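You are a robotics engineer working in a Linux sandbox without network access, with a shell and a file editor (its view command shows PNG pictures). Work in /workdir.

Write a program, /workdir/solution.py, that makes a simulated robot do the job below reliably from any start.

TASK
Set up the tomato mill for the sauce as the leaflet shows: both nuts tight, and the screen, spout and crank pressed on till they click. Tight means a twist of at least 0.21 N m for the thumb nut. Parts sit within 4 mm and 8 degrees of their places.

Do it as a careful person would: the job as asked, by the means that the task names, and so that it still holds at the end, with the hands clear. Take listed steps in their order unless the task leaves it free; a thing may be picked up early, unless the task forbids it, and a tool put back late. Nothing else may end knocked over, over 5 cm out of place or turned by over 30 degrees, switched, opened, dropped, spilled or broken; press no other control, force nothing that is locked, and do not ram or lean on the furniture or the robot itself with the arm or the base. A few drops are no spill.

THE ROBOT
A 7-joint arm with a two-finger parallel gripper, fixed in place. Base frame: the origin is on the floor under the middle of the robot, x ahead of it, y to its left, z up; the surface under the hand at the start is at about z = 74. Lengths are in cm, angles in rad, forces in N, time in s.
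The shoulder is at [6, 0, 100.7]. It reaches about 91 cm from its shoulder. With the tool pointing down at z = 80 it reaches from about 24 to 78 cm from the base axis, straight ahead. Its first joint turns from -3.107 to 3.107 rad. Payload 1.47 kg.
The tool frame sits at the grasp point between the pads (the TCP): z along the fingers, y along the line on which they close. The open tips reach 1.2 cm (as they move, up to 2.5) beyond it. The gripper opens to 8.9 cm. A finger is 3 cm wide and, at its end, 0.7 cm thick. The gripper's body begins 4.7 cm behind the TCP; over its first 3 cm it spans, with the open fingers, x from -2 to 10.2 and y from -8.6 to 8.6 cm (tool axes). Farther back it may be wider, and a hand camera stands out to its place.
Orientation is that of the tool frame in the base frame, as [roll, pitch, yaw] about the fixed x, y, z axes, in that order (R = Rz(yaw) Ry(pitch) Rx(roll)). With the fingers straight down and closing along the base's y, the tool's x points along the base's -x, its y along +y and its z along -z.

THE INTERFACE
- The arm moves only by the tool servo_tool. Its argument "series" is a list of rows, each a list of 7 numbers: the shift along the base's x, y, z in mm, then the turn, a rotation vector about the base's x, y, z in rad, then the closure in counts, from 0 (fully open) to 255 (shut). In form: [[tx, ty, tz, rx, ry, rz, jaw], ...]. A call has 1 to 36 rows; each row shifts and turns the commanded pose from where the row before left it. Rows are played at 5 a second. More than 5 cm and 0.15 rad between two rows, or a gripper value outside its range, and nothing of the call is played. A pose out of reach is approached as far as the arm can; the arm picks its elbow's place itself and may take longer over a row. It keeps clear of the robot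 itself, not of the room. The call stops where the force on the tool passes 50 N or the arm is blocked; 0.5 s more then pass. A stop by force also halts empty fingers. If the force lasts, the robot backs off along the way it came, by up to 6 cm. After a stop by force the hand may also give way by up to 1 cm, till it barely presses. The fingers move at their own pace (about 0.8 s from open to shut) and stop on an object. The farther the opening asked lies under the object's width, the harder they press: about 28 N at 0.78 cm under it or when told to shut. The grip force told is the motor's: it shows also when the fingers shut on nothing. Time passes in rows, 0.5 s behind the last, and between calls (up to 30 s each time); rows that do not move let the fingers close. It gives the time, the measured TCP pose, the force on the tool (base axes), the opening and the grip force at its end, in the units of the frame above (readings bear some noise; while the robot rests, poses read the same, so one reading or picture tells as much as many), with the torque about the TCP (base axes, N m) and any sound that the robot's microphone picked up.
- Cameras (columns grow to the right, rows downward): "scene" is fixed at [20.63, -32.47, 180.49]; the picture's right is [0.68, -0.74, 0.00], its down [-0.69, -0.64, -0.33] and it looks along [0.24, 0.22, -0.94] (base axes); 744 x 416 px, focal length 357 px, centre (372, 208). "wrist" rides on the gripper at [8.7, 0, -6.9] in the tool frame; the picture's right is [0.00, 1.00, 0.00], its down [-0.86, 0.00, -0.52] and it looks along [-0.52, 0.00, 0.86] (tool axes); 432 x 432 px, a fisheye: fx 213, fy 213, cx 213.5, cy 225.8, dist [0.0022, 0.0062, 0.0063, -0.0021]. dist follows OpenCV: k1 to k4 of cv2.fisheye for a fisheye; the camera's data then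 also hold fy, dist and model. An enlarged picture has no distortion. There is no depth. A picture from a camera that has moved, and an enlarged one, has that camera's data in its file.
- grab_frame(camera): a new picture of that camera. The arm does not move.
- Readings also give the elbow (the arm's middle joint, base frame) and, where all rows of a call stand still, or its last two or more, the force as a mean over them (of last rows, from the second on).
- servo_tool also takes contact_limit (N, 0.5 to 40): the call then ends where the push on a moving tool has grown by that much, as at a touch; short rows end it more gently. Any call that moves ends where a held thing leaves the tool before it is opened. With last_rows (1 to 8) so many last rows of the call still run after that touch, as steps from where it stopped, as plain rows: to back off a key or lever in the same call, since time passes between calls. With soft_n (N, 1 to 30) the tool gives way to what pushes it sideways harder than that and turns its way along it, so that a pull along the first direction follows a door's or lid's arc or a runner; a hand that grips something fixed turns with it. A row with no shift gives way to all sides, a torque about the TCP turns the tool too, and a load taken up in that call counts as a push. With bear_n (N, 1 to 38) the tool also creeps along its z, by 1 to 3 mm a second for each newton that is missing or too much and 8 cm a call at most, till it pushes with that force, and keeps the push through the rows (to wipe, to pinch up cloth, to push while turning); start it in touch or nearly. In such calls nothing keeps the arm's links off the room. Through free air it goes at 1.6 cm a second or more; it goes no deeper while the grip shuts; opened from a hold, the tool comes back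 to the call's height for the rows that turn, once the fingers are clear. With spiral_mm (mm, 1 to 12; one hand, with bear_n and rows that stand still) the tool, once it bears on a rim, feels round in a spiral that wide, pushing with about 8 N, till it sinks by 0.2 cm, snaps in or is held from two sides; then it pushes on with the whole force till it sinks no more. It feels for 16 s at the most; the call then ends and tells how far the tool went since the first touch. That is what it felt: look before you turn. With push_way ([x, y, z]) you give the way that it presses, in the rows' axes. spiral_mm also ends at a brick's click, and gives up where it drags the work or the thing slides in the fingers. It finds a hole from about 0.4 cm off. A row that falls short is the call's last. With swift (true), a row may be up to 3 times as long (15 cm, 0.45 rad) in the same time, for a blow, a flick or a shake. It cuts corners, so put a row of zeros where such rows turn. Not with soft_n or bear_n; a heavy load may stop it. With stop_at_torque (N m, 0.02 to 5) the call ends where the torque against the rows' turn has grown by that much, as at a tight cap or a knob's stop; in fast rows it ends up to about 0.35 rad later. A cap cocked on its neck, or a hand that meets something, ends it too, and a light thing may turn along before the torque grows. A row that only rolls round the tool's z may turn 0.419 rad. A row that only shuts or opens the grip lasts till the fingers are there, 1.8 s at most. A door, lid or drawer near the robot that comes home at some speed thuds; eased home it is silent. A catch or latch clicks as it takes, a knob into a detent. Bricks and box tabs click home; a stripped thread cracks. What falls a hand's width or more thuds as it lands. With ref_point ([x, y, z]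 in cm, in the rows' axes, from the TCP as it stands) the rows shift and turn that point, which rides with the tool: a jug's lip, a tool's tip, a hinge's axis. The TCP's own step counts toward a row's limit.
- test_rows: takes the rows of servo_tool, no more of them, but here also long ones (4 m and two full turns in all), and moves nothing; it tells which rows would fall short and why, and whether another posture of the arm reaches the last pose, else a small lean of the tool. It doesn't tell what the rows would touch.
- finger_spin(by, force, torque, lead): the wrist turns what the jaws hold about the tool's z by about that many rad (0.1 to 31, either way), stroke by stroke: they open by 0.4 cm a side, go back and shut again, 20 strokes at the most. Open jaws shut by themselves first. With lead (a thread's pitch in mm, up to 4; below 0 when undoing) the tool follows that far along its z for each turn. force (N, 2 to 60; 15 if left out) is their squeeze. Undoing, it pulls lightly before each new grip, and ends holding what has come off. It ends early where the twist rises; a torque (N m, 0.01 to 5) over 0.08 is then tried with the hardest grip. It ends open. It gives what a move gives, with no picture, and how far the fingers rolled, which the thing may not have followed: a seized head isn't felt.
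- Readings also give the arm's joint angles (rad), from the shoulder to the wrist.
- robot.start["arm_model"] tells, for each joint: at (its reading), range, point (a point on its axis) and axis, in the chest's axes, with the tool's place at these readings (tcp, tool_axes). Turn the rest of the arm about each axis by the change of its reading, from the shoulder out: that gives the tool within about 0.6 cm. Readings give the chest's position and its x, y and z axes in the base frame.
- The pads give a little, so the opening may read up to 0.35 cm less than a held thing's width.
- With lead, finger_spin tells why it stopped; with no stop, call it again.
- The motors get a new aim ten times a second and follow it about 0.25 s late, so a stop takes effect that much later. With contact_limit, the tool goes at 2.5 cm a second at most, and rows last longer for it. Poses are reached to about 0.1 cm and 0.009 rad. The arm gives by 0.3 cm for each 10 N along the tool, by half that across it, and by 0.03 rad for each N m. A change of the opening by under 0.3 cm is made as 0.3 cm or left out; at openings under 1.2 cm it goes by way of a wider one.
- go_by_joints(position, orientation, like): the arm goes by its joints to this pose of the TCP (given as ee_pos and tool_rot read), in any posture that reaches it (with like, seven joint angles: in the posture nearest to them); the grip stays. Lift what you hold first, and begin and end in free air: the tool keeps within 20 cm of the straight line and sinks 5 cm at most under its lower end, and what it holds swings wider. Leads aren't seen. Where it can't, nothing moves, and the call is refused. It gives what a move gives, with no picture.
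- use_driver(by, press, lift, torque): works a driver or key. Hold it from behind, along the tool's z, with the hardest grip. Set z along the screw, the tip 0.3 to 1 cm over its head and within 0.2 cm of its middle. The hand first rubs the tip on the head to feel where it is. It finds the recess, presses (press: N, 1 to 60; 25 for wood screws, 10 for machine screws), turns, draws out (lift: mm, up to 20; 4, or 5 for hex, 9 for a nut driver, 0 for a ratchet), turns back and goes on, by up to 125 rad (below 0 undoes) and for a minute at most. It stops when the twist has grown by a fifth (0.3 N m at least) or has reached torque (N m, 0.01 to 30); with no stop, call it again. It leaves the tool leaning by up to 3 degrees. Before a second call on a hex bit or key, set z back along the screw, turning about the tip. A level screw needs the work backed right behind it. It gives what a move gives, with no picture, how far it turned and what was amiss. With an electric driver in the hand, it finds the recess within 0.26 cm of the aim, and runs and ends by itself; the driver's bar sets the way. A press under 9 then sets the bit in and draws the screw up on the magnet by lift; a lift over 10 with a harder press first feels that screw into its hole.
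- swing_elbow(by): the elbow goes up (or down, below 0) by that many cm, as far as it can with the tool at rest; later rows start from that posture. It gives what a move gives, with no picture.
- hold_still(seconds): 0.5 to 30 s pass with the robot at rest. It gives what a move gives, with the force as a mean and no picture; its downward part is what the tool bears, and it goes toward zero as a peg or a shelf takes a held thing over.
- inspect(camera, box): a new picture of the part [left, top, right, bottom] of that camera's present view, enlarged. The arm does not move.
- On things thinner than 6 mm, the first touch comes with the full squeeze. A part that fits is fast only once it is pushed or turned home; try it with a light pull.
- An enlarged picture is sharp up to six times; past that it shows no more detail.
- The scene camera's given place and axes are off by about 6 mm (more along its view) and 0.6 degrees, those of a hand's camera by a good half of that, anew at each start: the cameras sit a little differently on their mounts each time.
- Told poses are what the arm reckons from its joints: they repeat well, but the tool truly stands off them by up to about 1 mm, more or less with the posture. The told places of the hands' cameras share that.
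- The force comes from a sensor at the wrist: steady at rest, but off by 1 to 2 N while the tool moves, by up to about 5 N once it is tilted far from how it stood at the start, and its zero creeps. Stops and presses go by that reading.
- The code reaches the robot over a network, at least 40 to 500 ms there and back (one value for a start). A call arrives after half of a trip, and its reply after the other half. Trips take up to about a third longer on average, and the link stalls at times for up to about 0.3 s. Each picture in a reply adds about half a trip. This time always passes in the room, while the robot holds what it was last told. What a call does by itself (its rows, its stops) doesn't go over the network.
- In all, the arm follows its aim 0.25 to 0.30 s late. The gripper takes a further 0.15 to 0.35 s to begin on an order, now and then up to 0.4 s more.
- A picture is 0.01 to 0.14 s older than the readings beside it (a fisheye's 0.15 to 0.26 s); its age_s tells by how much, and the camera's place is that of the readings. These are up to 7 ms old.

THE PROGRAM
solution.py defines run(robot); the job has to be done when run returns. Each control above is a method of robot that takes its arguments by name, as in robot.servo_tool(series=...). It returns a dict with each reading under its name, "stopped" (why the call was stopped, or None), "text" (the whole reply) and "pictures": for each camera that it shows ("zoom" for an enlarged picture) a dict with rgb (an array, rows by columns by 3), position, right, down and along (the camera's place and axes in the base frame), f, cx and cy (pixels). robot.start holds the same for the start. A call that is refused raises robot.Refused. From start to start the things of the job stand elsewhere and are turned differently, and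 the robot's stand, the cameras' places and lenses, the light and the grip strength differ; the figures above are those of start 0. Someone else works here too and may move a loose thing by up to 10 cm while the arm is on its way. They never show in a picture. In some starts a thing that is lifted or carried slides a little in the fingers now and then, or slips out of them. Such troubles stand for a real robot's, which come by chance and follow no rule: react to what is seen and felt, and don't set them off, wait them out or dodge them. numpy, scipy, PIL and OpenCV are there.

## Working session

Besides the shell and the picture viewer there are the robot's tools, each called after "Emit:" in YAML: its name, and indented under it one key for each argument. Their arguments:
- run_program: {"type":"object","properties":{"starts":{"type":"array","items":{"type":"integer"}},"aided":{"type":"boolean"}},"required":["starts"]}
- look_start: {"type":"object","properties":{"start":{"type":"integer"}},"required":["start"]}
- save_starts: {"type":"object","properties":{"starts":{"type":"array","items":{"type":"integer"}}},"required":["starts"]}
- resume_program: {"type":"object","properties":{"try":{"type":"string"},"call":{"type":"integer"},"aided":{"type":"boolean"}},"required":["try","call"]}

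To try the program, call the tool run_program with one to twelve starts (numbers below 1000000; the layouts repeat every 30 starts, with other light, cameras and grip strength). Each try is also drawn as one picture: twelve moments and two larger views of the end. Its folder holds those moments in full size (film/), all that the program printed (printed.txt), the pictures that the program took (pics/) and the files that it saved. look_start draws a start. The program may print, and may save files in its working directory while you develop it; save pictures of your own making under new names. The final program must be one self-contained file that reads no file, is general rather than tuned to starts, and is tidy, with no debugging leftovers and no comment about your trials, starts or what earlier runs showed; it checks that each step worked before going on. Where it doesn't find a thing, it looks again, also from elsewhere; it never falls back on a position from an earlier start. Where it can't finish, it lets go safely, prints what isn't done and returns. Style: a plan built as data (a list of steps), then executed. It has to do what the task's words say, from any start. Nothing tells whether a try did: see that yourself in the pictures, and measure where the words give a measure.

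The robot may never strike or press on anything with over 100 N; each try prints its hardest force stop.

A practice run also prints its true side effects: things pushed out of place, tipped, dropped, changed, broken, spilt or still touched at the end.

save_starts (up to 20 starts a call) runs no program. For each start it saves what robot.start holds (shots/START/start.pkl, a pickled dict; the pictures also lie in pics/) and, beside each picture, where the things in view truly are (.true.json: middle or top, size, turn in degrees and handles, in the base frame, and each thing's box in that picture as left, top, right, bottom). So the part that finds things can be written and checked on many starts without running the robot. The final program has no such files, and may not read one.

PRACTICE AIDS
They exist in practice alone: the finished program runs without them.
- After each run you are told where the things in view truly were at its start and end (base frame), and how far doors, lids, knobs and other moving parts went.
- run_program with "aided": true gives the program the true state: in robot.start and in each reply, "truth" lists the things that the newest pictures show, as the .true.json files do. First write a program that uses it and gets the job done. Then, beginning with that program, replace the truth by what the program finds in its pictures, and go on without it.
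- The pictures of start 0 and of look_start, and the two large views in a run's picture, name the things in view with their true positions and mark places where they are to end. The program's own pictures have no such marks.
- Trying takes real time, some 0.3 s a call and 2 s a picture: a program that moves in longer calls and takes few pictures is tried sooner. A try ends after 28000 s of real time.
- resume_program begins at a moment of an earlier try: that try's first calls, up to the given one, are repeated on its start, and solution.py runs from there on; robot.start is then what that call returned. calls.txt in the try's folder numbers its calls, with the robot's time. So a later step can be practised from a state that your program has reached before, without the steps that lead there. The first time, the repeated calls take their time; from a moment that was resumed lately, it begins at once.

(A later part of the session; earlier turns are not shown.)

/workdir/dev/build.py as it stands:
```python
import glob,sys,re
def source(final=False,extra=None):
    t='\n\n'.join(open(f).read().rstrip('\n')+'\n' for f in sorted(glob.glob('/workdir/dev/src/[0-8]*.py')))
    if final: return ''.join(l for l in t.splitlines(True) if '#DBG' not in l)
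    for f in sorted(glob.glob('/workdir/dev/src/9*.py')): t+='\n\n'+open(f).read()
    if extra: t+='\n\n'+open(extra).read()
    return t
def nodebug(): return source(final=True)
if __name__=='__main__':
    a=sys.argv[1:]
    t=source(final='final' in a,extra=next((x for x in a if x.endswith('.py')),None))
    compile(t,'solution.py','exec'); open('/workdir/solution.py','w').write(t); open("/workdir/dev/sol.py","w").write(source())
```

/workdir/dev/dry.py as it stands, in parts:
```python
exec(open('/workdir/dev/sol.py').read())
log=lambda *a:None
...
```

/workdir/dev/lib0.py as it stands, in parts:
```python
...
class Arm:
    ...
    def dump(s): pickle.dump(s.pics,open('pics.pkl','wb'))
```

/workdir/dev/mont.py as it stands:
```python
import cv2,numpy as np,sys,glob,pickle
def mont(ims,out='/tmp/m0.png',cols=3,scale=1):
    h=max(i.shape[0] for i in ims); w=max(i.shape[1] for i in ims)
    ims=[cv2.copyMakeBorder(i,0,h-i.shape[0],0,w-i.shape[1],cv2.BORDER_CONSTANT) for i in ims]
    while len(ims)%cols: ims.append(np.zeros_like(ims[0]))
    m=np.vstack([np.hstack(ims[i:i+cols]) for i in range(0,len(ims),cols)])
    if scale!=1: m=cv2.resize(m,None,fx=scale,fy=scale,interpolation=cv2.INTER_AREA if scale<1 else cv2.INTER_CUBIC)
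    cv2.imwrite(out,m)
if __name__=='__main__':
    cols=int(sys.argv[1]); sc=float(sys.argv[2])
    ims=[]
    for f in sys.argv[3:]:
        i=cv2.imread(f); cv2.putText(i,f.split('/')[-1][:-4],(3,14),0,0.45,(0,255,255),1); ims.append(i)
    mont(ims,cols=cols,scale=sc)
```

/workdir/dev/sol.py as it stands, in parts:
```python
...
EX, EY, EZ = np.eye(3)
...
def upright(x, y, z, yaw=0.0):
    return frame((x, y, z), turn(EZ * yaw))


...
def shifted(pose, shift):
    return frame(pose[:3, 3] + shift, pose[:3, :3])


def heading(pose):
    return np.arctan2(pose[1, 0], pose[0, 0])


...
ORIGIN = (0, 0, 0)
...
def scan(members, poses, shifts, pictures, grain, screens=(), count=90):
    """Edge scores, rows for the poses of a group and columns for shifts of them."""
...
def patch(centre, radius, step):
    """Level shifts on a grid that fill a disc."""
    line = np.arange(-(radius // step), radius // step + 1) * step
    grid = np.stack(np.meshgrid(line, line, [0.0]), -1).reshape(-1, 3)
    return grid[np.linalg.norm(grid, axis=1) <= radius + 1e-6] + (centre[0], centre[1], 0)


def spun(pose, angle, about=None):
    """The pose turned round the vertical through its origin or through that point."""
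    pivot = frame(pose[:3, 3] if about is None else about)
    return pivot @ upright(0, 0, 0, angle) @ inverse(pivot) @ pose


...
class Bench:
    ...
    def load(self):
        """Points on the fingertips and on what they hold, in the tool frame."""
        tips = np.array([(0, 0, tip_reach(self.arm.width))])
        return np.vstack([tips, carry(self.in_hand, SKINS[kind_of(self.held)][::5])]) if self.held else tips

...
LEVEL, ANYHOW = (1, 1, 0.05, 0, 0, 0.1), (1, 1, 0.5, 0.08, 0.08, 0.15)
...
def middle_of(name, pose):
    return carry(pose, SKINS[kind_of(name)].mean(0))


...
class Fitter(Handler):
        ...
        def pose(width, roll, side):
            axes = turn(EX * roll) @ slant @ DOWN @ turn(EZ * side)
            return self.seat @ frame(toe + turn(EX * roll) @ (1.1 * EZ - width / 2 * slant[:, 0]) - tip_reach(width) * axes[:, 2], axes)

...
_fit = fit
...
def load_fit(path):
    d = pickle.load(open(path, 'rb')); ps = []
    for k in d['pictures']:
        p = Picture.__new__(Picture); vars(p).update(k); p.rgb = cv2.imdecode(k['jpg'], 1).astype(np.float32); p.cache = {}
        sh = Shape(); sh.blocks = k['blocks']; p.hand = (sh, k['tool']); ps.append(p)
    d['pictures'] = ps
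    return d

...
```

Emit:
run_program:
  starts: [32,33,34,36,39,42,44,47,48,56,82,85]
  aided: false

```text
start 32: the program ran to its end; ended at 994 s after 450 calls; force stops 0; side effects: none; picture: runs/044_start32/film.png
truly, at the start (base frame, cm): mill housing middle [51.8, 40.6, 78.3], turned -60.0 degrees; mill worm middle [71.2, -22.7, 79.0], turned -20.0 degrees; spacer bush middle [33.1, 26.2, 77.0], turned -89.0 degrees; hopper middle [47.3, -33.3, 77.7], turned -67.0 degrees; tomato pusher middle [57.6, 24.8, 79.4], turned -46.0 degrees; pulp bowl middle [42.4, -14.9, 76.5], turned -82.0 degrees; skin cup middle [38.9, 15.4, 76.5], turned -167.0 degrees; thumb nut middle [46.3, -2.7, 75.0], turned -150.0 degrees; thumb nut middle [29.6, 16.4, 75.0], turned 72.0 degrees; cone screen middle [61.6, -20.7, 79.1], turned 81.0 degrees; skin spout middle [65.2, -32.1, 79.0], turned 96.0 degrees; mill crank middle [31.1, 34.6, 77.1], turned 14.0 degrees; crank rest middle [31.6, 32.3, 75.2], turned -76.0 degrees
truly, at the end (base frame, cm): mill housing middle [52.7, 13.0, 87.4], turned 19.0 degrees; mill worm middle [53.4, 10.3, 86.5], turned -161.0 degrees; spacer bush middle [32.9, 26.8, 77.0], turned 32.0 degrees; hopper middle [47.3, -33.3, 77.7], turned -67.0 degrees; tomato pusher middle [57.6, 24.8, 79.4], turned -46.0 degrees; pulp bowl middle [55.3, 3.5, 77.9], turned -51.0 degrees; skin cup middle [57.8, -5.8, 77.9], turned 114.0 degrees; thumb nut middle [47.3, 10.4, 84.7], turned 37.0 degrees; thumb nut middle [58.5, 13.4, 84.7], turned 56.0 degrees; cone screen middle [55.4, 3.2, 86.6], turned 16.0 degrees; skin spout middle [57.3, -3.6, 86.6], turned -166.0 degrees; mill crank middle [31.1, 34.6, 77.1], turned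 13.0 degrees; leaflet middle [83.6, 12.4, 87.3], turned -76.0 degrees
bush: the bush has slipped out of the fingers
Stopped: not found: bush. Not done: bush, crank, hopper, pusher.

start 33: the program ran to its end; ended at 1157 s after 564 calls; force stops 0; side effects: none; picture: runs/044_start33/film.png
truly, at the start (base frame, cm): mill housing middle [25.0, 57.2, 78.3], turned -27.0 degrees; mill worm middle [78.8, 35.3, 79.0], turned 39.0 degrees; spacer bush middle [8.2, 43.8, 77.0], turned -22.0 degrees; hopper middle [68.9, 3.3, 77.7], turned -26.0 degrees; tomato pusher middle [24.9, 34.2, 79.4], turned -83.0 degrees; pulp bowl middle [54.0, 12.7, 76.5], turned -30.0 degrees; skin cup middle [34.8, 20.5, 76.5], turned -164.0 degrees; thumb nut middle [44.4, 25.0, 75.0], turned -58.0 degrees; thumb nut middle [42.9, 14.1, 75.0], turned -51.0 degrees; cone screen middle [72.2, 28.0, 79.1], turned 140.0 degrees; skin spout middle [83.9, 25.4, 79.0], turned 156.0 degrees; mill crank middle [-0.3, 45.2, 77.1], turned 81.0 degrees; crank rest middle [2.1, 44.8, 75.2], turned -9.0 degrees
truly, at the end (base frame, cm): mill housing middle [38.1, 41.5, 87.4], turned 63.0 degrees; mill worm middle [40.6, 40.0, 86.5], turned 58.0 degrees; spacer bush middle [32.9, 44.4, 86.5], turned -30.0 degrees; hopper middle [39.1, 40.9, 94.0], turned 19.0 degrees; tomato pusher middle [39.1, 41.0, 95.1], turned 7.0 degrees; pulp bowl middle [46.5, 36.6, 77.9], turned 1.0 degrees; skin cup middle [55.0, 31.8, 77.9], turned 166.0 degrees; thumb nut middle [36.1, 35.8, 84.7], turned 148.0 degrees; thumb nut middle [41.9, 45.9, 84.7], turned -27.0 degrees; cone screen middle [46.9, 36.5, 86.6], turned -132.0 degrees; skin spout middle [53.0, 32.9, 86.6], turned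 -120.0 degrees; mill crank middle [28.6, 46.9, 83.1], turned -97.0 degrees; crank rest middle [2.1, 44.8, 75.2], turned -9.0 degrees; leaflet middle [60.7, 63.2, 87.3], turned -32.0 degrees
The mill is set up.

start 34: the program ran to its end; ended at 1287 s after 595 calls; force stops 0; side effects: none; picture: runs/044_start34/film.png
truly, at the start (base frame, cm): mill housing middle [19.5, 65.8, 78.3], turned -56.0 degrees; mill worm middle [71.2, 42.2, 79.0], turned 32.0 degrees; spacer bush middle [6.5, 51.9, 77.0], turned -23.0 degrees; hopper middle [64.0, 14.7, 77.7], turned -30.0 degrees; tomato pusher middle [25.1, 40.9, 79.4], turned -163.0 degrees; pulp bowl middle [48.3, 24.1, 76.5], turned -32.0 degrees; skin cup middle [35.3, 32.0, 76.5], turned 66.0 degrees; thumb nut middle [17.1, 44.9, 75.0], turned -100.0 degrees; thumb nut middle [26.3, 50.5, 75.0], turned 48.0 degrees; cone screen middle [63.8, 35.9, 79.1], turned 133.0 degrees; skin spout middle [75.0, 31.7, 79.0], turned 148.0 degrees; mill crank middle [-1.9, 53.5, 77.1], turned 79.0 degrees; crank rest middle [0.4, 53.0, 75.2], turned -11.0 degrees
truly, at the end (base frame, cm): mill housing middle [33.1, 51.4, 87.4], turned -141.0 degrees; mill worm middle [35.7, 49.9, 86.5], turned 58.0 degrees; spacer bush middle [28.0, 54.4, 86.5], turned 42.0 degrees; hopper middle [34.0, 50.9, 94.0], turned 1.0 degrees; tomato pusher middle [34.0, 51.0, 95.1], turned -178.0 degrees; pulp bowl middle [41.6, 46.6, 77.9], turned -18.0 degrees; skin cup middle [50.0, 41.8, 77.9], turned 21.0 degrees; thumb nut middle [36.9, 55.9, 84.7], turned -126.0 degrees; thumb nut middle [31.1, 45.8, 84.7], turned 105.0 degrees; cone screen middle [41.8, 46.4, 86.6], turned 60.0 degrees; skin spout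 middle [48.0, 42.8, 86.6], turned -120.0 degrees; mill crank middle [23.7, 56.8, 83.1], turned 24.0 degrees; crank rest middle [0.4, 53.0, 75.2], turned -11.0 degrees; leaflet middle [53.9, 73.5, 87.3], turned -37.0 degrees
The mill is set up.

start 36: the program ran to its end; ended at 1082 s after 573 calls; force stops 0; side effects: none; picture: runs/044_start36/film.png
truly, at the start (base frame, cm): mill housing middle [67.9, -23.2, 78.3], turned -102.0 degrees; mill worm middle [34.0, -76.8, 79.0], turned -69.0 degrees; spacer bush middle [50.0, -21.2, 77.0], turned -106.0 degrees; hopper middle [9.3, -67.9, 77.7], turned -117.0 degrees; tomato pusher middle [48.9, -27.6, 79.4], turned -95.0 degrees; pulp bowl middle [13.7, -52.2, 76.5], turned 15.0 degrees; skin cup middle [30.2, -40.8, 76.5], turned -141.0 degrees; thumb nut middle [39.2, -11.3, 75.0], turned -173.0 degrees; thumb nut middle [34.6, -30.0, 75.0], turned -62.0 degrees; cone screen middle [29.2, -68.4, 79.1], turned 32.0 degrees; skin spout middle [23.0, -78.6, 79.0], turned 48.0 degrees; mill crank middle [50.6, -12.6, 77.1], turned -3.0 degrees; crank rest middle [50.4, -15.0, 75.2], turned -93.0 degrees; leaflet middle [68.2, -60.4, 87.3], turned -121.0 degrees
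truly, at the end (base frame, cm): mill housing middle [46.4, -38.1, 87.4], turned -9.0 degrees; spacer bush middle [49.4, -32.9, 86.5], turned -98.0 degrees; hopper middle [45.9, -39.0, 94.0], turned -88.0 degrees; tomato pusher middle [46.0, -39.0, 95.1], turned -96.0 degrees; pulp bowl middle [41.6, -46.6, 77.9], turned 47.0 degrees; skin cup middle [36.8, -54.9, 77.9], turned 174.0 degrees; thumb nut middle [40.8, -36.1, 84.7], turned -7.0 degrees; thumb nut middle [50.9, -41.9, 84.7], turned -26.0 degrees; cone screen middle [41.4, -46.9, 86.6], turned -29.0 degrees; skin spout middle [38.0, -53.0, 86.6], turned 150.0 degrees; mill crank middle [51.8, -28.6, 83.1], turned -77.0 degrees; crank rest middle [50.4, -14.9, 75.2], turned -93.0 degrees
The mill is set up.

start 39: the program ran to its end; ended at 1080 s after 564 calls; force stops 0; side effects: none; picture: runs/044_start39/film.png
truly, at the start (base frame, cm): mill housing middle [54.3, 37.7, 78.3], turned -61.0 degrees; mill worm middle [81.0, -20.6, 79.0], turned -2.0 degrees; spacer bush middle [36.8, 25.9, 77.0], turned -63.0 degrees; hopper middle [48.9, -32.3, 77.7], turned -65.0 degrees; tomato pusher middle [35.5, 10.6, 79.4], turned 84.0 degrees; pulp bowl middle [41.7, -17.9, 76.5], turned 120.0 degrees; skin cup middle [37.9, -6.3, 76.5], turned 164.0 degrees; thumb nut middle [41.4, 2.5, 75.0], turned 14.0 degrees; thumb nut middle [59.5, 26.1, 75.0], turned 70.0 degrees; cone screen middle [71.3, -21.7, 79.1], turned 99.0 degrees; skin spout middle [78.3, -31.5, 79.0], turned 114.0 degrees; mill crank middle [31.4, 32.6, 77.1], turned 39.0 degrees; cooking grate middle [56.0, -54.1, 75.3], turned -65.0 degrees
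truly, at the end (base frame, cm): mill housing middle [52.7, 13.0, 87.4], turned 18.0 degrees; mill worm middle [53.4, 10.2, 86.5], turned 13.0 degrees; spacer bush middle [51.1, 18.7, 86.5], turned -71.0 degrees; hopper middle [53.0, 11.9, 94.0], turned -4.0 degrees; tomato pusher middle [53.0, 11.9, 95.1], turned 55.0 degrees; pulp bowl middle [55.2, 3.6, 77.9], turned 149.0 degrees; skin cup middle [57.8, -5.8, 77.9], turned 134.0 degrees; thumb nut middle [58.5, 13.4, 84.7], turned 26.0 degrees; thumb nut middle [47.3, 10.4, 84.7], turned -135.0 degrees; cone screen middle [55.3, 3.3, 86.6], turned 16.0 degrees; skin spout middle [57.2, -3.6, 86.6], turned -165.0 degrees; mill crank middle [49.7, 23.6, 83.1], turned -7.0 degrees; crank rest middle [32.9, 30.7, 75.2], turned -50.0 degrees
The mill is set up.

start 42: the program ran to its end; ended at 1166 s after 583 calls; force stops 0; side effects: none; picture: runs/044_start42/film.png
truly, at the start (base frame, cm): mill housing middle [22.7, 63.6, 78.3], turned -59.0 degrees; mill worm middle [76.6, 35.3, 79.0], turned 25.0 degrees; spacer bush middle [16.2, 48.5, 77.0], turned -16.0 degrees; hopper middle [69.0, 9.7, 77.7], turned -30.0 degrees; tomato pusher middle [39.8, 29.1, 79.4], turned 97.0 degrees; pulp bowl middle [53.6, 17.5, 76.5], turned -25.0 degrees; skin cup middle [30.1, 27.2, 76.5], turned 20.0 degrees; thumb nut middle [25.5, 43.5, 75.0], turned -80.0 degrees; thumb nut middle [42.0, 22.4, 75.0], turned -155.0 degrees; cone screen middle [68.4, 29.9, 79.1], turned 126.0 degrees; skin spout middle [79.0, 24.4, 79.0], turned 141.0 degrees; mill crank middle [7.6, 49.0, 77.1], turned 87.0 degrees
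truly, at the end (base frame, cm): mill housing middle [38.0, 46.4, 87.4], turned 69.0 degrees; spacer bush middle [32.8, 49.4, 86.5], turned 34.0 degrees; hopper middle [39.0, 45.8, 94.0], turned 19.0 degrees; tomato pusher middle [39.0, 45.9, 95.1], turned 117.0 degrees; pulp bowl middle [46.5, 41.6, 77.9], turned 20.0 degrees; skin cup middle [54.9, 36.7, 77.9], turned -25.0 degrees; thumb nut middle [36.1, 40.8, 84.7], turned 91.0 degrees; thumb nut middle [41.9, 50.9, 84.7], turned -159.0 degrees; cone screen middle [46.8, 41.4, 86.6], turned -121.0 degrees; skin spout middle [52.9, 37.9, 86.6], turned -120.0 degrees; mill crank middle [28.6, 51.8, 83.1], turned 11.0 degrees; crank rest middle [10.0, 48.8, 75.2], turned -4.0 degrees; leaflet middle [57.0, 70.3, 87.3], turned -33.0 degrees
bowl: the bowl is not where it was
The mill is set up.

start 44: the program ran to its end; ended at 1156 s after 592 calls; force stops 0; side effects: none; picture: runs/044_start44/film.png
truly, at the start (base frame, cm): mill housing middle [27.7, 61.6, 78.3], turned 1.0 degrees; mill worm middle [76.9, 33.6, 79.0], turned 17.0 degrees; spacer bush middle [15.6, 51.7, 77.0], turned -29.0 degrees; hopper middle [69.0, 9.7, 77.7], turned -30.0 degrees; tomato pusher middle [34.8, 30.2, 79.4], turned 7.0 degrees; pulp bowl middle [54.0, 17.7, 76.5], turned -30.0 degrees; skin cup middle [42.7, 29.6, 76.5], turned 157.0 degrees; thumb nut middle [24.9, 48.5, 75.0], turned -35.0 degrees; thumb nut middle [30.0, 47.0, 75.0], turned -92.0 degrees; cone screen middle [68.1, 29.4, 79.1], turned 118.0 degrees; skin spout middle [77.9, 22.5, 79.0], turned 133.0 degrees; mill crank middle [7.4, 54.2, 77.1], turned 73.0 degrees
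truly, at the end (base frame, cm): mill housing middle [38.1, 46.4, 87.4], turned 129.0 degrees; mill worm middle [40.7, 45.0, 86.5], turned 58.0 degrees; spacer bush middle [33.0, 49.3, 86.5], turned -22.0 degrees; hopper middle [39.1, 45.9, 94.0], turned 15.0 degrees; tomato pusher middle [39.1, 45.9, 95.1], turned 37.0 degrees; pulp bowl middle [46.6, 41.6, 77.9], turned -16.0 degrees; skin cup middle [55.0, 36.8, 77.9], turned 112.0 degrees; thumb nut middle [41.9, 50.9, 84.7], turned -28.0 degrees; thumb nut middle [36.1, 40.8, 84.7], turned -5.0 degrees; cone screen middle [46.9, 41.4, 86.6], turned -123.0 degrees; skin spout middle [53.0, 37.9, 86.6], turned -120.0 degrees; mill crank middle [28.7, 51.9, 83.1], turned -93.0 degrees; crank rest middle [9.7, 53.4, 75.2], turned -17.0 degrees
bowl: the bowl is not where it was
The mill is set up.

start 47: the program ran to its end; ended at 1152 s after 590 calls; force stops 0; side effects: none; picture: runs/044_start47/film.png
truly, at the start (base frame, cm): mill housing middle [14.7, 68.5, 78.3], turned -57.0 degrees; mill worm middle [71.8, 43.8, 79.0], turned 35.0 degrees; spacer bush middle [12.9, 52.6, 77.0], turned -12.0 degrees; hopper middle [61.8, 15.0, 77.7], turned -27.0 degrees; tomato pusher middle [27.6, 37.9, 79.4], turned -69.0 degrees; pulp bowl middle [44.6, 24.9, 76.5], turned 55.0 degrees; skin cup middle [28.1, 28.9, 76.5], turned -10.0 degrees; thumb nut middle [20.3, 38.3, 75.0], turned -61.0 degrees; thumb nut middle [34.3, 36.6, 75.0], turned 71.0 degrees; cone screen middle [64.7, 37.1, 79.1], turned 136.0 degrees; skin spout middle [76.2, 33.6, 79.0], turned 152.0 degrees; mill crank middle [4.3, 52.5, 77.1], turned 91.0 degrees; drying rack middle [71.0, 39.4, 76.3], turned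 -17.0 degrees
truly, at the end (base frame, cm): mill housing middle [33.0, 51.4, 87.4], turned 67.0 degrees; mill worm middle [35.5, 50.0, 86.5], turned 58.0 degrees; spacer bush middle [27.9, 54.4, 86.5], turned 25.0 degrees; hopper middle [34.0, 51.0, 94.0], turned 4.0 degrees; tomato pusher middle [34.0, 51.1, 95.1], turned -113.0 degrees; pulp bowl middle [41.6, 46.6, 77.9], turned 69.0 degrees; skin cup middle [49.9, 41.8, 77.9], turned -54.0 degrees; thumb nut middle [36.9, 55.9, 84.7], turned -69.0 degrees; thumb nut middle [31.1, 45.8, 84.7], turned -147.0 degrees; cone screen middle [41.8, 46.4, 86.6], turned -121.0 degrees; skin spout middle [48.0, 42.9, 86.6], turned -120.0 degrees; mill crank middle [23.5, 56.8, 83.1], turned 27.0 degrees; crank rest middle [6.7, 52.5, 75.2], turned 1.0 degrees; leaflet middle [52.8, 74.7, 87.3], turned -27.0 degrees
The mill is set up.

start 48: the program ran to its end; ended at 1111 s after 585 calls; force stops 0; side effects: none; picture: runs/044_start48/film.png
truly, at the start (base frame, cm): mill housing middle [47.3, 52.4, 78.3], turned -37.0 degrees; mill worm middle [77.4, 2.0, 79.0], turned -10.0 degrees; spacer bush middle [36.5, 58.8, 77.0], turned -57.0 degrees; hopper middle [48.4, -11.7, 77.7], turned -67.0 degrees; tomato pusher middle [39.1, 23.7, 79.4], turned 110.0 degrees; pulp bowl middle [42.2, 6.4, 76.5], turned -68.0 degrees; skin cup middle [35.6, 33.2, 76.5], turned -126.0 degrees; thumb nut middle [34.5, 19.5, 75.0], turned 155.0 degrees; thumb nut middle [53.6, 45.2, 75.0], turned -169.0 degrees; cone screen middle [67.6, 2.3, 79.1], turned 91.0 degrees; skin spout middle [73.2, -8.4, 79.0], turned 106.0 degrees; mill crank middle [30.4, 64.9, 77.1], turned 45.0 degrees; drying rack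 middle [73.6, -0.6, 76.3], turned -62.0 degrees
truly, at the end (base frame, cm): mill housing middle [52.6, 34.2, 87.4], turned 62.0 degrees; mill worm middle [53.5, 31.2, 86.5], turned 12.0 degrees; spacer bush middle [51.1, 39.9, 86.5], turned -150.0 degrees; hopper middle [53.0, 33.2, 94.0], turned -23.0 degrees; tomato pusher middle [53.0, 33.2, 95.1], turned 140.0 degrees; pulp bowl middle [55.3, 24.7, 77.9], turned -51.0 degrees; skin cup middle [57.8, 15.5, 77.9], turned -96.0 degrees; thumb nut middle [58.5, 34.7, 84.7], turned -179.0 degrees; thumb nut middle [47.3, 31.6, 84.7], turned -88.0 degrees; cone screen middle [55.3, 24.5, 86.6], turned -166.0 degrees; skin spout middle [57.2, 17.6, 86.6], turned -168.0 degrees; mill crank middle [49.8, 44.6, 83.2], turned -144.0 degrees; crank rest middle [32.1, 63.2, 75.2], turned -45.0 degrees
crank: the crank is not seen in its place
The mill is set up.

start 56: the program ran to its end; ended at 1176 s after 618 calls; force stops 0; side effects: none; picture: runs/044_start56/film.png
truly, at the start (base frame, cm): mill housing middle [26.8, 65.0, 78.3], turned -28.0 degrees; mill worm middle [77.1, 29.6, 79.0], turned 25.0 degrees; spacer bush middle [18.0, 34.5, 77.0], turned -60.0 degrees; hopper middle [68.2, 4.5, 77.7], turned -22.0 degrees; tomato pusher middle [29.9, 47.5, 79.4], turned 90.0 degrees; pulp bowl middle [43.0, 18.9, 76.5], turned 8.0 degrees; skin cup middle [31.1, 31.9, 76.5], turned -3.0 degrees; thumb nut middle [33.6, 21.7, 75.0], turned -47.0 degrees; thumb nut middle [10.0, 60.5, 75.0], turned 66.0 degrees; cone screen middle [68.9, 24.3, 79.1], turned 126.0 degrees; skin spout middle [79.5, 18.7, 79.0], turned 141.0 degrees; mill crank middle [12.3, 40.9, 77.1], turned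 42.0 degrees; crank rest middle [13.8, 39.1, 75.2], turned -48.0 degrees
truly, at the end (base frame, cm): mill housing middle [38.2, 41.4, 87.4], turned 42.0 degrees; mill worm middle [40.7, 40.0, 86.5], turned 58.0 degrees; spacer bush middle [33.0, 44.3, 86.5], turned -82.0 degrees; hopper middle [39.2, 40.9, 94.0], turned 25.0 degrees; tomato pusher middle [39.2, 40.9, 95.1], turned 30.0 degrees; pulp bowl middle [46.6, 36.6, 77.9], turned 11.0 degrees; skin cup middle [55.0, 31.8, 77.9], turned -63.0 degrees; thumb nut middle [41.9, 45.9, 84.7], turned -54.0 degrees; thumb nut middle [36.1, 35.8, 84.7], turned -142.0 degrees; cone screen middle [47.0, 36.4, 86.6], turned 61.0 degrees; skin spout middle [53.1, 32.9, 86.6], turned -120.0 degrees; mill crank middle [28.7, 46.8, 83.1], turned -69.0 degrees; crank rest middle [13.8, 39.1, 75.2], turned -48.0 degrees; leaflet middle [59.5, 63.0, 87.3], turned -35.0 degrees
The mill is set up.

start 82: the program ran to its end; ended at 1102 s after 555 calls; force stops 0; side effects: none; picture: runs/044_start82/film.png
truly, at the start (base frame, cm): mill housing middle [55.0, 33.1, 78.3], turned -55.0 degrees; mill worm middle [69.3, -23.5, 79.0], turned -22.0 degrees; spacer bush middle [28.7, 31.1, 77.0], turned -106.0 degrees; hopper middle [47.6, -34.9, 77.7], turned -78.0 degrees; tomato pusher middle [42.7, 8.6, 79.4], turned -94.0 degrees; pulp bowl middle [43.5, -15.3, 76.5], turned 137.0 degrees; skin cup middle [37.0, -3.7, 76.5], turned -151.0 degrees; thumb nut middle [38.8, 14.2, 75.0], turned 98.0 degrees; thumb nut middle [41.7, 19.0, 75.0], turned -76.0 degrees; cone screen middle [59.9, -21.1, 79.1], turned 79.0 degrees; skin spout middle [63.0, -32.7, 79.0], turned 94.0 degrees; mill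 crank middle [29.3, 39.7, 77.1], turned -3.0 degrees; crank rest middle [29.1, 37.3, 75.2], turned -93.0 degrees
truly, at the end (base frame, cm): mill housing middle [52.7, 12.9, 87.4], turned 1.0 degrees; mill worm middle [53.5, 10.0, 86.5], turned -162.0 degrees; spacer bush middle [51.2, 18.6, 86.5], turned -81.0 degrees; hopper middle [53.1, 11.8, 94.0], turned -18.0 degrees; tomato pusher middle [53.1, 11.9, 95.1], turned 71.0 degrees; pulp bowl middle [55.3, 3.6, 77.9], turned 167.0 degrees; skin cup middle [57.8, -5.7, 77.9], turned 180.0 degrees; thumb nut middle [47.3, 10.4, 84.7], turned -158.0 degrees; thumb nut middle [58.5, 13.4, 84.7], turned -99.0 degrees; cone screen middle [55.4, 3.2, 86.6], turned 15.0 degrees; skin spout middle [57.3, -3.7, 86.6], turned -166.0 degrees; mill crank middle [50.0, 23.4, 83.1], turned -149.0 degrees; crank rest middle [29.1, 37.3, 75.2], turned -93.0 degrees
The mill is set up.

start 85: the program ran to its end; ended at 1111 s after 579 calls; force stops 0; side effects: none; picture: runs/044_start85/film.png
truly, at the start (base frame, cm): mill housing middle [18.3, 66.1, 78.3], turned -10.0 degrees; mill worm middle [66.1, 39.3, 79.0], turned 27.0 degrees; spacer bush middle [4.2, 57.5, 77.0], turned -18.0 degrees; hopper middle [57.4, 14.7, 77.7], turned -27.0 degrees; tomato pusher middle [27.8, 26.4, 79.4], turned 98.0 degrees; pulp bowl middle [38.8, 22.9, 76.5], turned -24.0 degrees; skin cup middle [28.2, 34.3, 76.5], turned -72.0 degrees; thumb nut middle [17.8, 47.8, 75.0], turned 18.0 degrees; thumb nut middle [8.8, 45.4, 75.0], turned 45.0 degrees; cone screen middle [58.2, 33.7, 79.1], turned 128.0 degrees; skin spout middle [69.0, 28.6, 79.0], turned 143.0 degrees; mill crank middle [-4.3, 58.3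, 77.1], turned 85.0 degrees
truly, at the end (base frame, cm): mill housing middle [28.1, 51.4, 87.4], turned 57.0 degrees; mill worm middle [30.7, 49.9, 86.5], turned -116.0 degrees; spacer bush middle [22.9, 54.3, 86.5], turned 46.0 degrees; hopper middle [29.1, 50.8, 94.0], turned 17.0 degrees; tomato pusher middle [29.1, 50.8, 95.1], turned 117.0 degrees; pulp bowl middle [36.6, 46.6, 77.9], turned -7.0 degrees; skin cup middle [45.0, 41.8, 77.9], turned -131.0 degrees; thumb nut middle [31.9, 55.9, 84.7], turned -96.0 degrees; thumb nut middle [26.1, 45.8, 84.7], turned 160.0 degrees; cone screen middle [36.9, 46.4, 86.6], turned 61.0 degrees; skin spout middle [43.1, 42.9, 86.6], turned 61.0 degrees; mill crank middle [18.6, 56.8, 83.2], turned -90.0 degrees; crank rest middle [-2.0, 58.1, 75.2], turned -5.0 degrees
The mill is set up.
```

```bash
cd /workdir/dev; ./lg ../runs/044_start32/log.txt | awk '/== step bush/,0' | grep -v -E "go_by|hold_" | sed -E 's/ T \[[^]]*\]//' | cut -c1-170 | head -50; ls ../runs/044_start32/*.jpg
```

```text
== step bush
 #380 servo t888 [57.28 -3.72 96.27] F [-0.2 -0.2 -0.1] w 8.88 
 fit80 bush share 0.80 [33.13 26.23 76.92] yaw -76.5 moved [0.05 0.01 0.] [0. 0.13 -0.08] n1 first 0.80
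 #385 servo t898 [0.03 -0.06 -5.5] CL5 [32.93 26.98 83.46] F [-0.2 0.2 0.1] w 8.88 
 fit81 bush share 0.78 [33.13 26.23 76.93] yaw -76.5 moved [0.01 0. 0.02] [-0. 0.1 0.03] n1 first 0.78
 #387 servo t900 [32.94 26.99 83.5] F [-0.3 0.2 0.1] w 3.67 
 #388 servo t903 [-0. 0. -4.48] CL5 [32.91 26.98 79.02] F [-0.2 0. 0.] w 3.67 
 #389 servo t904 [32.93 26.99 79.04] F [0. -0.1 0.1] w 2.21 
 #390 servo t906 [0. -0.01 6.] CL15 [32.97 26.96 82.75] F [-0.3 0. 0.] w 0.00 stopped in row 9: the held thing left the tool; the commanded pose is now the measured one
TROUBLE the bush has slipped out of the fingers
== state t392 at call 392
 #394 servo t911 [32.97 26.96 82.75] F [-0.4 -0.1 0.] w 1.08 
 #395 servo t913 [0. -0.02 4.] [32.94 26.93 86.82] F [-0.3 0. -0.1] w 1.08 
 #396 servo t914 [0. -0.02 4.] [32.92 26.95 90.72] F [-0.1 0. -0.1] w 1.08 
 #397 servo t916 [32.93 26.96 90.74] F [-0.2 0. -0.1] w 8.88 
 fit82 bush share 0.33 [33.21 26.74 78.02] yaw -79.1 moved [-0.48 0.2 1.09] [0.26 31.52 -2.43] n1 first 0.33
 fit83 bush share 0.40 [32.62 27.17 74.93] yaw -163.0 moved [0.3 0.5 -0.17] [-21.82 0.4 175.69] n6 first 0.39
 fit84 bush share 0.47 [33.08 26.93 76.45] yaw 17.3 moved [0.4 -0.56 1.36] [17.71 8.23 156.18] n15 first 0.33
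 #449 servo t992 [66.7 9.74 108.29] F [-0.2 0.1 -0.2] w 8.88 
 #450 servo t994 [-0.26 2.86 5.27] CL8 [66.42 11.25 110.97] F [-0.1 -0.3 -0.2] w 8.88 out of reach, approached as far as the arm can: row 8 (row 8: the arm is stretched; 
../runs/044_start32/trouble391.jpg
```

```bash
cd /workdir/dev; for d in ../runs/044_start*; do echo -n "${d##*_} "; ./lg $d/log.txt | grep -E "CHECK (screen|spout|crank)|REFUSED|heard: (pop|thud)|snap, pop|REAIM|spiral|TWIST.*True" | sed -E 's/CHECK ([a-z ]+) ([0-9.]{4})[0-9]* /\1 \2 /; s/TWIST \[.* ([0-9.]+)\] True/tw \1/; s/ REFUSED.*/REF/; s/.*(#[0-9]+) .*spiral.*/\1 spiral/; s/-?0\.( |\])/0\1/g' | cut -c1-120 | tr '\n' ';'; echo; done; for d in ../runs/044_start*; do ./lg $d/log.txt | awk '/== step screen/,/== step bush/' | grep "heard: snap" | sed -E 's/ servo t[0-9]+//; s/ T \[[^]]*\]//; s/ w .*heard//' | cut -c1-110 | tr '\n' ';'; echo; done
```

```text
start32 tw 0.35;tw 0.51;screen 0.72 [-0.06 -0.01 -0.02];spout 0.72 [0.03 0 0.07];
start33 tw 0.45;tw 0.44;screen 0.79 [-0.01 0 0];spout 0.80 [-0.02 -0.02 0.04];crank 0.56 [-0.2 0 0];crank 0.57 [0.03 -0.03 0];spout 0.82 [-0.05 0.01 0.02];screen 0.80 [-0.06 0.03 -0.03];crank 0.72 [0.05 -0.04 -0.04];
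start34 tw 0.55;#236 spiral;tw 0.4;screen 0.74 [-0.06 -0.01 -0.02];spout 0.79 [0.02 0 0.03];crank 0.50 [-0.14 0.06 0];crank 0.51 [0.07 0.02 -0.03];spout 0.77 [0.02 0.02 0.03];screen 0.73 [-0.06 0.02 -0.02];crank 0.58 [0.1 0.02 -0.02];
start36 tw 0.34;#228 spiral;tw 0.41;screen 0.80 [-0.01 0.01 0.01];spout 0.83 [0.01 -0.02 0.06];crank 0.60 [-0.2 0 -0.02];crank 0.59 [0.02 -0.02 -0.01];spout 0.85 [0 0.03 0.05];screen 0.77 [-0.01 0.04 0];crank 0.73 [0.04 -0.02 -0.03];
start39 tw 0.4;tw 0.44;screen 0.73 [-0.06 -0.01 -0.01];spout 0.80 [0.01 0 0.02];crank 0.39 [-0.26 -0.01 0.03];crank 0.53 [-0.01 0.01 -0.01];spout 0.78 [-0.01 0.04 0];screen 0.71 [-0.08 0.03 -0.04];crank 0.57 [-0.02 0.01 -0.03];
start42 tw 0.33;tw 0.41;screen 0.76 [-0.06 -0.01 -0.02];spout 0.79 [0.01 -0.01 0.04];crank 0.56 [-0.2 0.04 0];crank 0.55 [0.1 0.01 -0.01];spout 0.77 [-0.02 0.02 0.03];screen 0.72 [-0.07 0.03 -0.03];crank 0.65 [0.08 0.01 -0.03];
start44 tw 0.49;tw 0.38;screen 0.76 [-0.01 0.01 0.01];spout 0.72 [0.03 -0.01 0.06];crank 0.57 [-0.19 -0.01 -0.02];crank 0.58 [0.07 0 0.01];spout 0.82 [-0.03 0.02 0.05];screen 0.78 [-0.03 0.03 -0.01];crank 0.68 [0.04 0.01 0];
start47 tw 0.31;tw 0.38;screen 0.70 [-0.04 -0.01 -0.01];spout 0.76 [0.01 0 0.04];crank 0.49 [-0.19 0.01 0];crank 0.52 [0.02 0.01 -0.01];spout 0.74 [0.01 0.02 0.05];screen 0.71 [-0.05 0.02 -0.04];crank 0.57 [0.02 -0.01 -0.02];
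start48 tw 0.38;tw 0.42;screen 0.69 [-0.04 0 -0.01];spout 0.70 [0.03 0.01 0.07];crank 0.23 [-0.01 -0.04 -0.08];crank 0.48 [0.17 -0.04 -0.02];spout 0.77 [-0.01 0 0.03];screen 0.65 [-0.08 0.01 -0.03];crank 0.53 [0.15 -0.05 0];
start56 tw 0.32;tw 0.38;screen 0.72 [-0.01 0.01 0.02];spout 0.78 [0.02 0.01 0.06];REF;REF;crank 0.56 [-0.21 0.01 0];crank 0.53 [0.01 -0.02 0.02];spout 0.76 [-0.01 0.04 0.03];screen 0.72 [-0.02 0.04 0.01];crank 0.68 [0 -0.02 0];
start82 tw 0.44;#241 spiral;tw 0.35;screen 0.74 [-0.02 0.01 0];spout 0.75 [0.05 0.01 0.08];crank 0.42 [-0.22 -0.05 0.02];crank 0.54 [0.1 -0.01 0];spout 0.79 [-0.01 0.03 0.05];screen 0.73 [-0.03 0.04 0.01];crank 0.61 [0.11 -0.03 -0.02];
start85 tw 0.36;tw 0.4;screen 0.74 [-0.06 -0.01 -0.01];spout 0.72 [0.02 0 0.07];REF;crank 0.51 [-0.14 0.02 0];crank 0.56 [0.07 0.01 0];spout 0.79 [-0.01 0.01 0.07];screen 0.73 [-0.07 0.03 -0.04];crank 0.57 [0.05 -0.01 0];
 #348 [-0.26 0.96 -0.] CL18.0 [54.15 7.72 87.38] F [4.2 -4.9 -1.6]: snap; #373 [-0.24 0.88 -0.] CL18.0 [57.39 -4.08 88.26] F [5.1 -6.1 -1.9]: snap;
 #340 [-0.68 0.39 0.] CL18.0 [42.8 38.77 87.51] F [2.3 -3.3 -0.9]: snap; #365 [-0.8 0.46 0.] CL18.0 [52.86 33.05 88.21] F [4.7 0.5 -1.9]: snap;
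 #354 [-0.8 0.46 -0.] CL18.0 [37.72 48.7 87.39] F [5.5 0.5 -1.6]: snap; #379 [-0.82 0.48 0.] CL18.0 [48.06 42.74 88.31] F [4.3 -2. 0.2]: snap;
 #349 [0.43 0.76 -0.] CL18.0 [43.63 -42.94 87.5] F [-0.9 -4.7 -1.5]: snap; #374 [0.45 0.79 0.] CL18.0 [37.87 -53.03 87.86] F [1.6 -10.3 -2.3]: snap;
 #368 [-0.23 0.84 -0.] CL18.0 [54.04 7.76 87.35] F [2.8 -4.2 -1.9]: snap; #394 [-0.22 0.81 0.] CL18.0 [57.2 -3.73 88.5] F [3.1 -4.6 -1.9]: snap;
 #384 [-0.8 0.45 -0.] CL18.0 [42.61 43.66 87.38] F [5.6 -0.1 -2.9]: snap; #409 [-0.77 0.44 0.] CL18.0 [52.88 37.81 88.29] F [5.5 -2.6 -0.4]: snap;
 #375 [-0.83 0.48 -0.] CL18.0 [42.84 43.73 87.49] F [7. 0.1 -2.1]: snap; #400 [-0.75 0.43 0.] CL18.0 [53.02 37.88 88.53] F [6. -2.8 -1.4]: snap;
 #370 [-0.76 0.44 -0.] CL18.0 [37.75 48.73 87.44] F [2.7 -4.4 0.3]: snap; #395 [-0.87 0.5 0.] CL18.0 [48.11 42.78 88.34] F [4. -2.4 0.8]: snap;
 #354 [-0.23 0.84 -0.] CL18.0 [54.1 28.94 87.38] F [4.6 -3.9 0.]: snap; #379 [-0.21 0.77 -0.] CL18.0 [57.34 17.17 88.32] F [0.7 -5.3 2.3]: snap;
 #356 [-0.68 0.39 -0.] CL18.0 [42.91 38.82 87.46] F [4.7 -2.6 -1.7]: snap; #381 [-0.78 0.45 0.] CL18.0 [53.23 32.87 88.29] F [6.2 -2. 0.1]: snap;
 #357 [-0.23 0.84 -0.] CL18.0 [54.16 7.67 87.39] F [4.1 -4.7 -2.8]: snap; #382 [-0.22 0.82 -0.] CL18.0 [57.36 -4.16 88.39] F [3.9 -5.7 -2.9]: snap;
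 #360 [-0.82 0.46 -0.] CL18.0 [32.88 48.67 87.35] F [3.2 -3.3 -1.6]: snap; #385 [-0.79 0.44 -0.] CL18.0 [43.46 42.68 88.31] F [6.6 -0.3 -1.6]: snap;
```

```bash
cd /workdir/dev; python3 mont.py 3 0.6 ../runs/044_start32/trouble391.jpg ../runs/044_start32/fits/08[1-4].jpg; ls -la /tmp/m0.png
```

```text
-rw-r--r-- 1 agent agent 830709 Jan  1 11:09 /tmp/m0.png
```

View /tmp/m0.png

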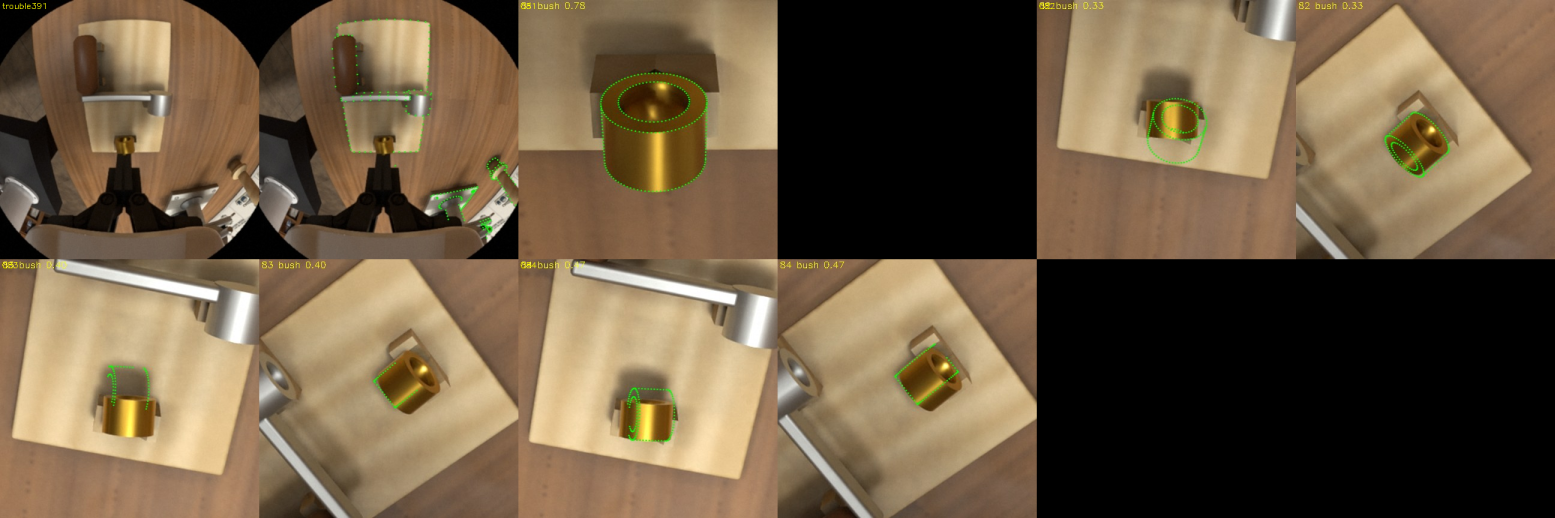

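```bash
cd /workdir/dev; python3 build.py; cat > /tmp/lst.py <<'E'
import glob,pickle,numpy as np
out=[]
for f in sorted(glob.glob('/workdir/runs/0[34]*/fits/*.pkl')):
    import os
    d=pickle.load(open(f,'rb'))
    s=np.array(d['slack'],float)
    if len(d['pictures'])==2 and abs(s[2]-0.5)<1e-6: out.append((f,d['members'][0][0],round(d['share'],2),round(d['out'][2,3],1)))
pickle.dump(out,open('/tmp/anyhow.pkl','wb'))
import collections
print(len(out)); 
for k in sorted({o[1] for o in out}): print(k,[(o[0].split('/')[3][:3]+o[0].split('/')[3][9:]+':'+o[0][-7:-4],o[2]) for o in out if o[1]==k and o[2]>0.45])
E
python3 /tmp/lst.py | cut -c1-700
```

```text
180
bowl [('03720:003', np.float64(0.88)), ('03820:003', np.float64(0.83)), ('04257:015', np.float64(0.82)), ('04442:018', np.float64(0.9)), ('04444:015', np.float64(0.9))]
bush [('04120:041', np.float64(0.78)), ('04432:084', np.float64(0.47))]
crank [('03617:096', np.float64(0.68)), ('03621:112', np.float64(0.55)), ('04120:052', np.float64(0.63)), ('04120:059', np.float64(0.58)), ('04120:064', np.float64(0.6)), ('04120:067', np.float64(0.65)), ('04448:098', np.float64(0.62))]
cup [('03720:029', np.float64(0.46)), ('03820:013', np.float64(0.63)), ('03820:018', np.float64(0.56)), ('04231:022', np.float64(0.84)), ('04249:022', np.float64(0.9))]
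hopper [('03619:052', np.float64(0.8)), ('03820:043', np.float64(0.68)), ('04120:065', np.float64(0.75)), ('04120:079', np.float64(0.63)), ('04252:095', np.float64(0.68))]
housing [('03617:028', np.float64(0.76)), ('03621:028', np.float64(0.61)), ('03820:028', np.float64(0.68))]
nut [('03619:047', np.float64(0.56)), ('03619:050', np.float64(0.81)), ('03619:051', np.float64(0.78)), ('03619:054', np.float64(0.78)), ('03619:055', np.float64(0.77)), ('03619:056', np.float64(0.77)), ('03619:057', np.float64(0.76)), ('03820:038', np.float64(0.69)), ('03820:041', np.float64(0.66)), ('03820:042', np.float64(0.65)), ('03820:046', np.float64(0.73)), ('03820:048', np.float64(0.7)), ('03820:051', np.float64(0.59)), ('03820:056', np.float64(0.67)), ('03920:001', np.float64(0.71)), ('03920:008', np.float64(0.71)), ('04020:001', np.float64(0.77)), ('04258:050', np.float64(0.72))]
pusher [('03619:053', np.float64(0.51)), ('03820:044', np.float64(0.51)), ('04120:066', np.float64(0.62)), ('04120:089', np.float64(0.62)), ('04252:097', np.float64(0.56))]
screen [('03621:083', np.float64(0.52)), ('04120:017', np.float64(0.67))]
spout [('04120:028', np.float64(0.8)), ('04252:081', np.float64(0.67)), ('04252:093', np.float64(0.67)), ('04252:094', np.float64(0.52)), ('04252:102', np.float64(0.51)), ('04252:103', np.float64(0.57)), ('04252:105', np.float64(0.6)), ('04252:111', np.float64(0.71)), ('04352:001', np.float64(0.67))]
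worm [('04120:003', np.float64(0.76))]
```

```bash
cd /workdir/dev; cat > /tmp/ex.py <<'E'
import os; os.chdir('/tmp')
exec(open('/workdir/dev/sol.py').read())
L=pickle.load(open('/tmp/anyhow.pkl','rb'))
L=[o for o in L if o[2]>0.55 and '042_start52' not in o[0]]
import collections
seen=collections.Counter(); M=[]
for o in L:
    seen[o[1]]+=1
    if seen[o[1]]<=4: M.append(o)
R=(0.9,0.6,0.4,0.25,0.15)
def F(d,pose): return _fit(d['members'],pose,d['pictures'],ANYHOW,upright(*pose[:3,3],heading(pose)),R,d['screens'])
SH=np.vstack([patch(ORIGIN,2.1,0.3)+z*EZ for z in np.arange(-0.6,3.1,0.4)])
def near(d,pose,grain,screens):
    s=scan(d['members'],[pose],SH,d['pictures'],grain,screens)[0]; return shifted(pose,SH[s.argmax()])
rng=np.random.default_rng(0); res=collections.defaultdict(lambda: np.zeros(6)); T=np.zeros(2)
for o in M[int(sys.argv[1])::2]:
    d=load_fit(o[0]); k=o[1]; true=d['out']; mid=middle_of(k,true)
    for t in range(5):
        g=shifted(spun(true,rng.uniform(-.15,.15),mid),[*rng.uniform(-1.2,1.2,2),-rng.choice([0,0,0.65,2.0])])
        ok=lambda m: np.linalg.norm(middle_of(k,m.pose)-mid)<0.3 and m.share>0.5
        t0=time.time(); a=[F(d,shifted(g,r*EZ)) for r in (0,1.3,2.6)]; T[0]+=time.time()-t0
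        t0=time.time(); b=[F(d,near(d,g,gr,())) for gr in (0.15,0.25,0.4)]; T[1]+=time.time()-t0
        res[k]+=[1,ok(a[0]),ok(max(a,key=share_of)),*map(ok,b)]
for k,v in res.items(): print(k,v)
print(T)
E
export OMP_NUM_THREADS=1; python3 /tmp/ex.py 0 > /tmp/e0 & python3 /tmp/ex.py 1 > /tmp/e1; wait; cat /tmp/e0 /tmp/e1 | sort
```

```text
[27.33 51.74]
[29.38 51.52]
bowl [15. 15. 15. 15. 15. 15.]
bowl [5. 5. 5. 5. 5. 5.]
bush [5. 1. 2. 5. 5. 5.]
crank [10.  4.  6. 10. 10. 10.]
crank [10.  4.  8. 10. 10. 10.]
cup [10.  4.  6. 10. 10. 10.]
cup [10.  8.  9. 10. 10. 10.]
hopper [20. 17. 19. 20. 20. 20.]
housing [10.  3.  4. 10. 10. 10.]
housing [5. 4. 4. 5. 5. 5.]
nut [15.  0.  0.  0.  0.  0.]
nut [5. 0. 0. 0. 0. 0.]
pusher [10.  5.  5. 10. 10. 10.]
screen [5. 3. 3. 5. 5. 5.]
spout [10.  5.  7. 10. 10. 10.]
worm [5. 2. 3. 4. 4. 5.]
```

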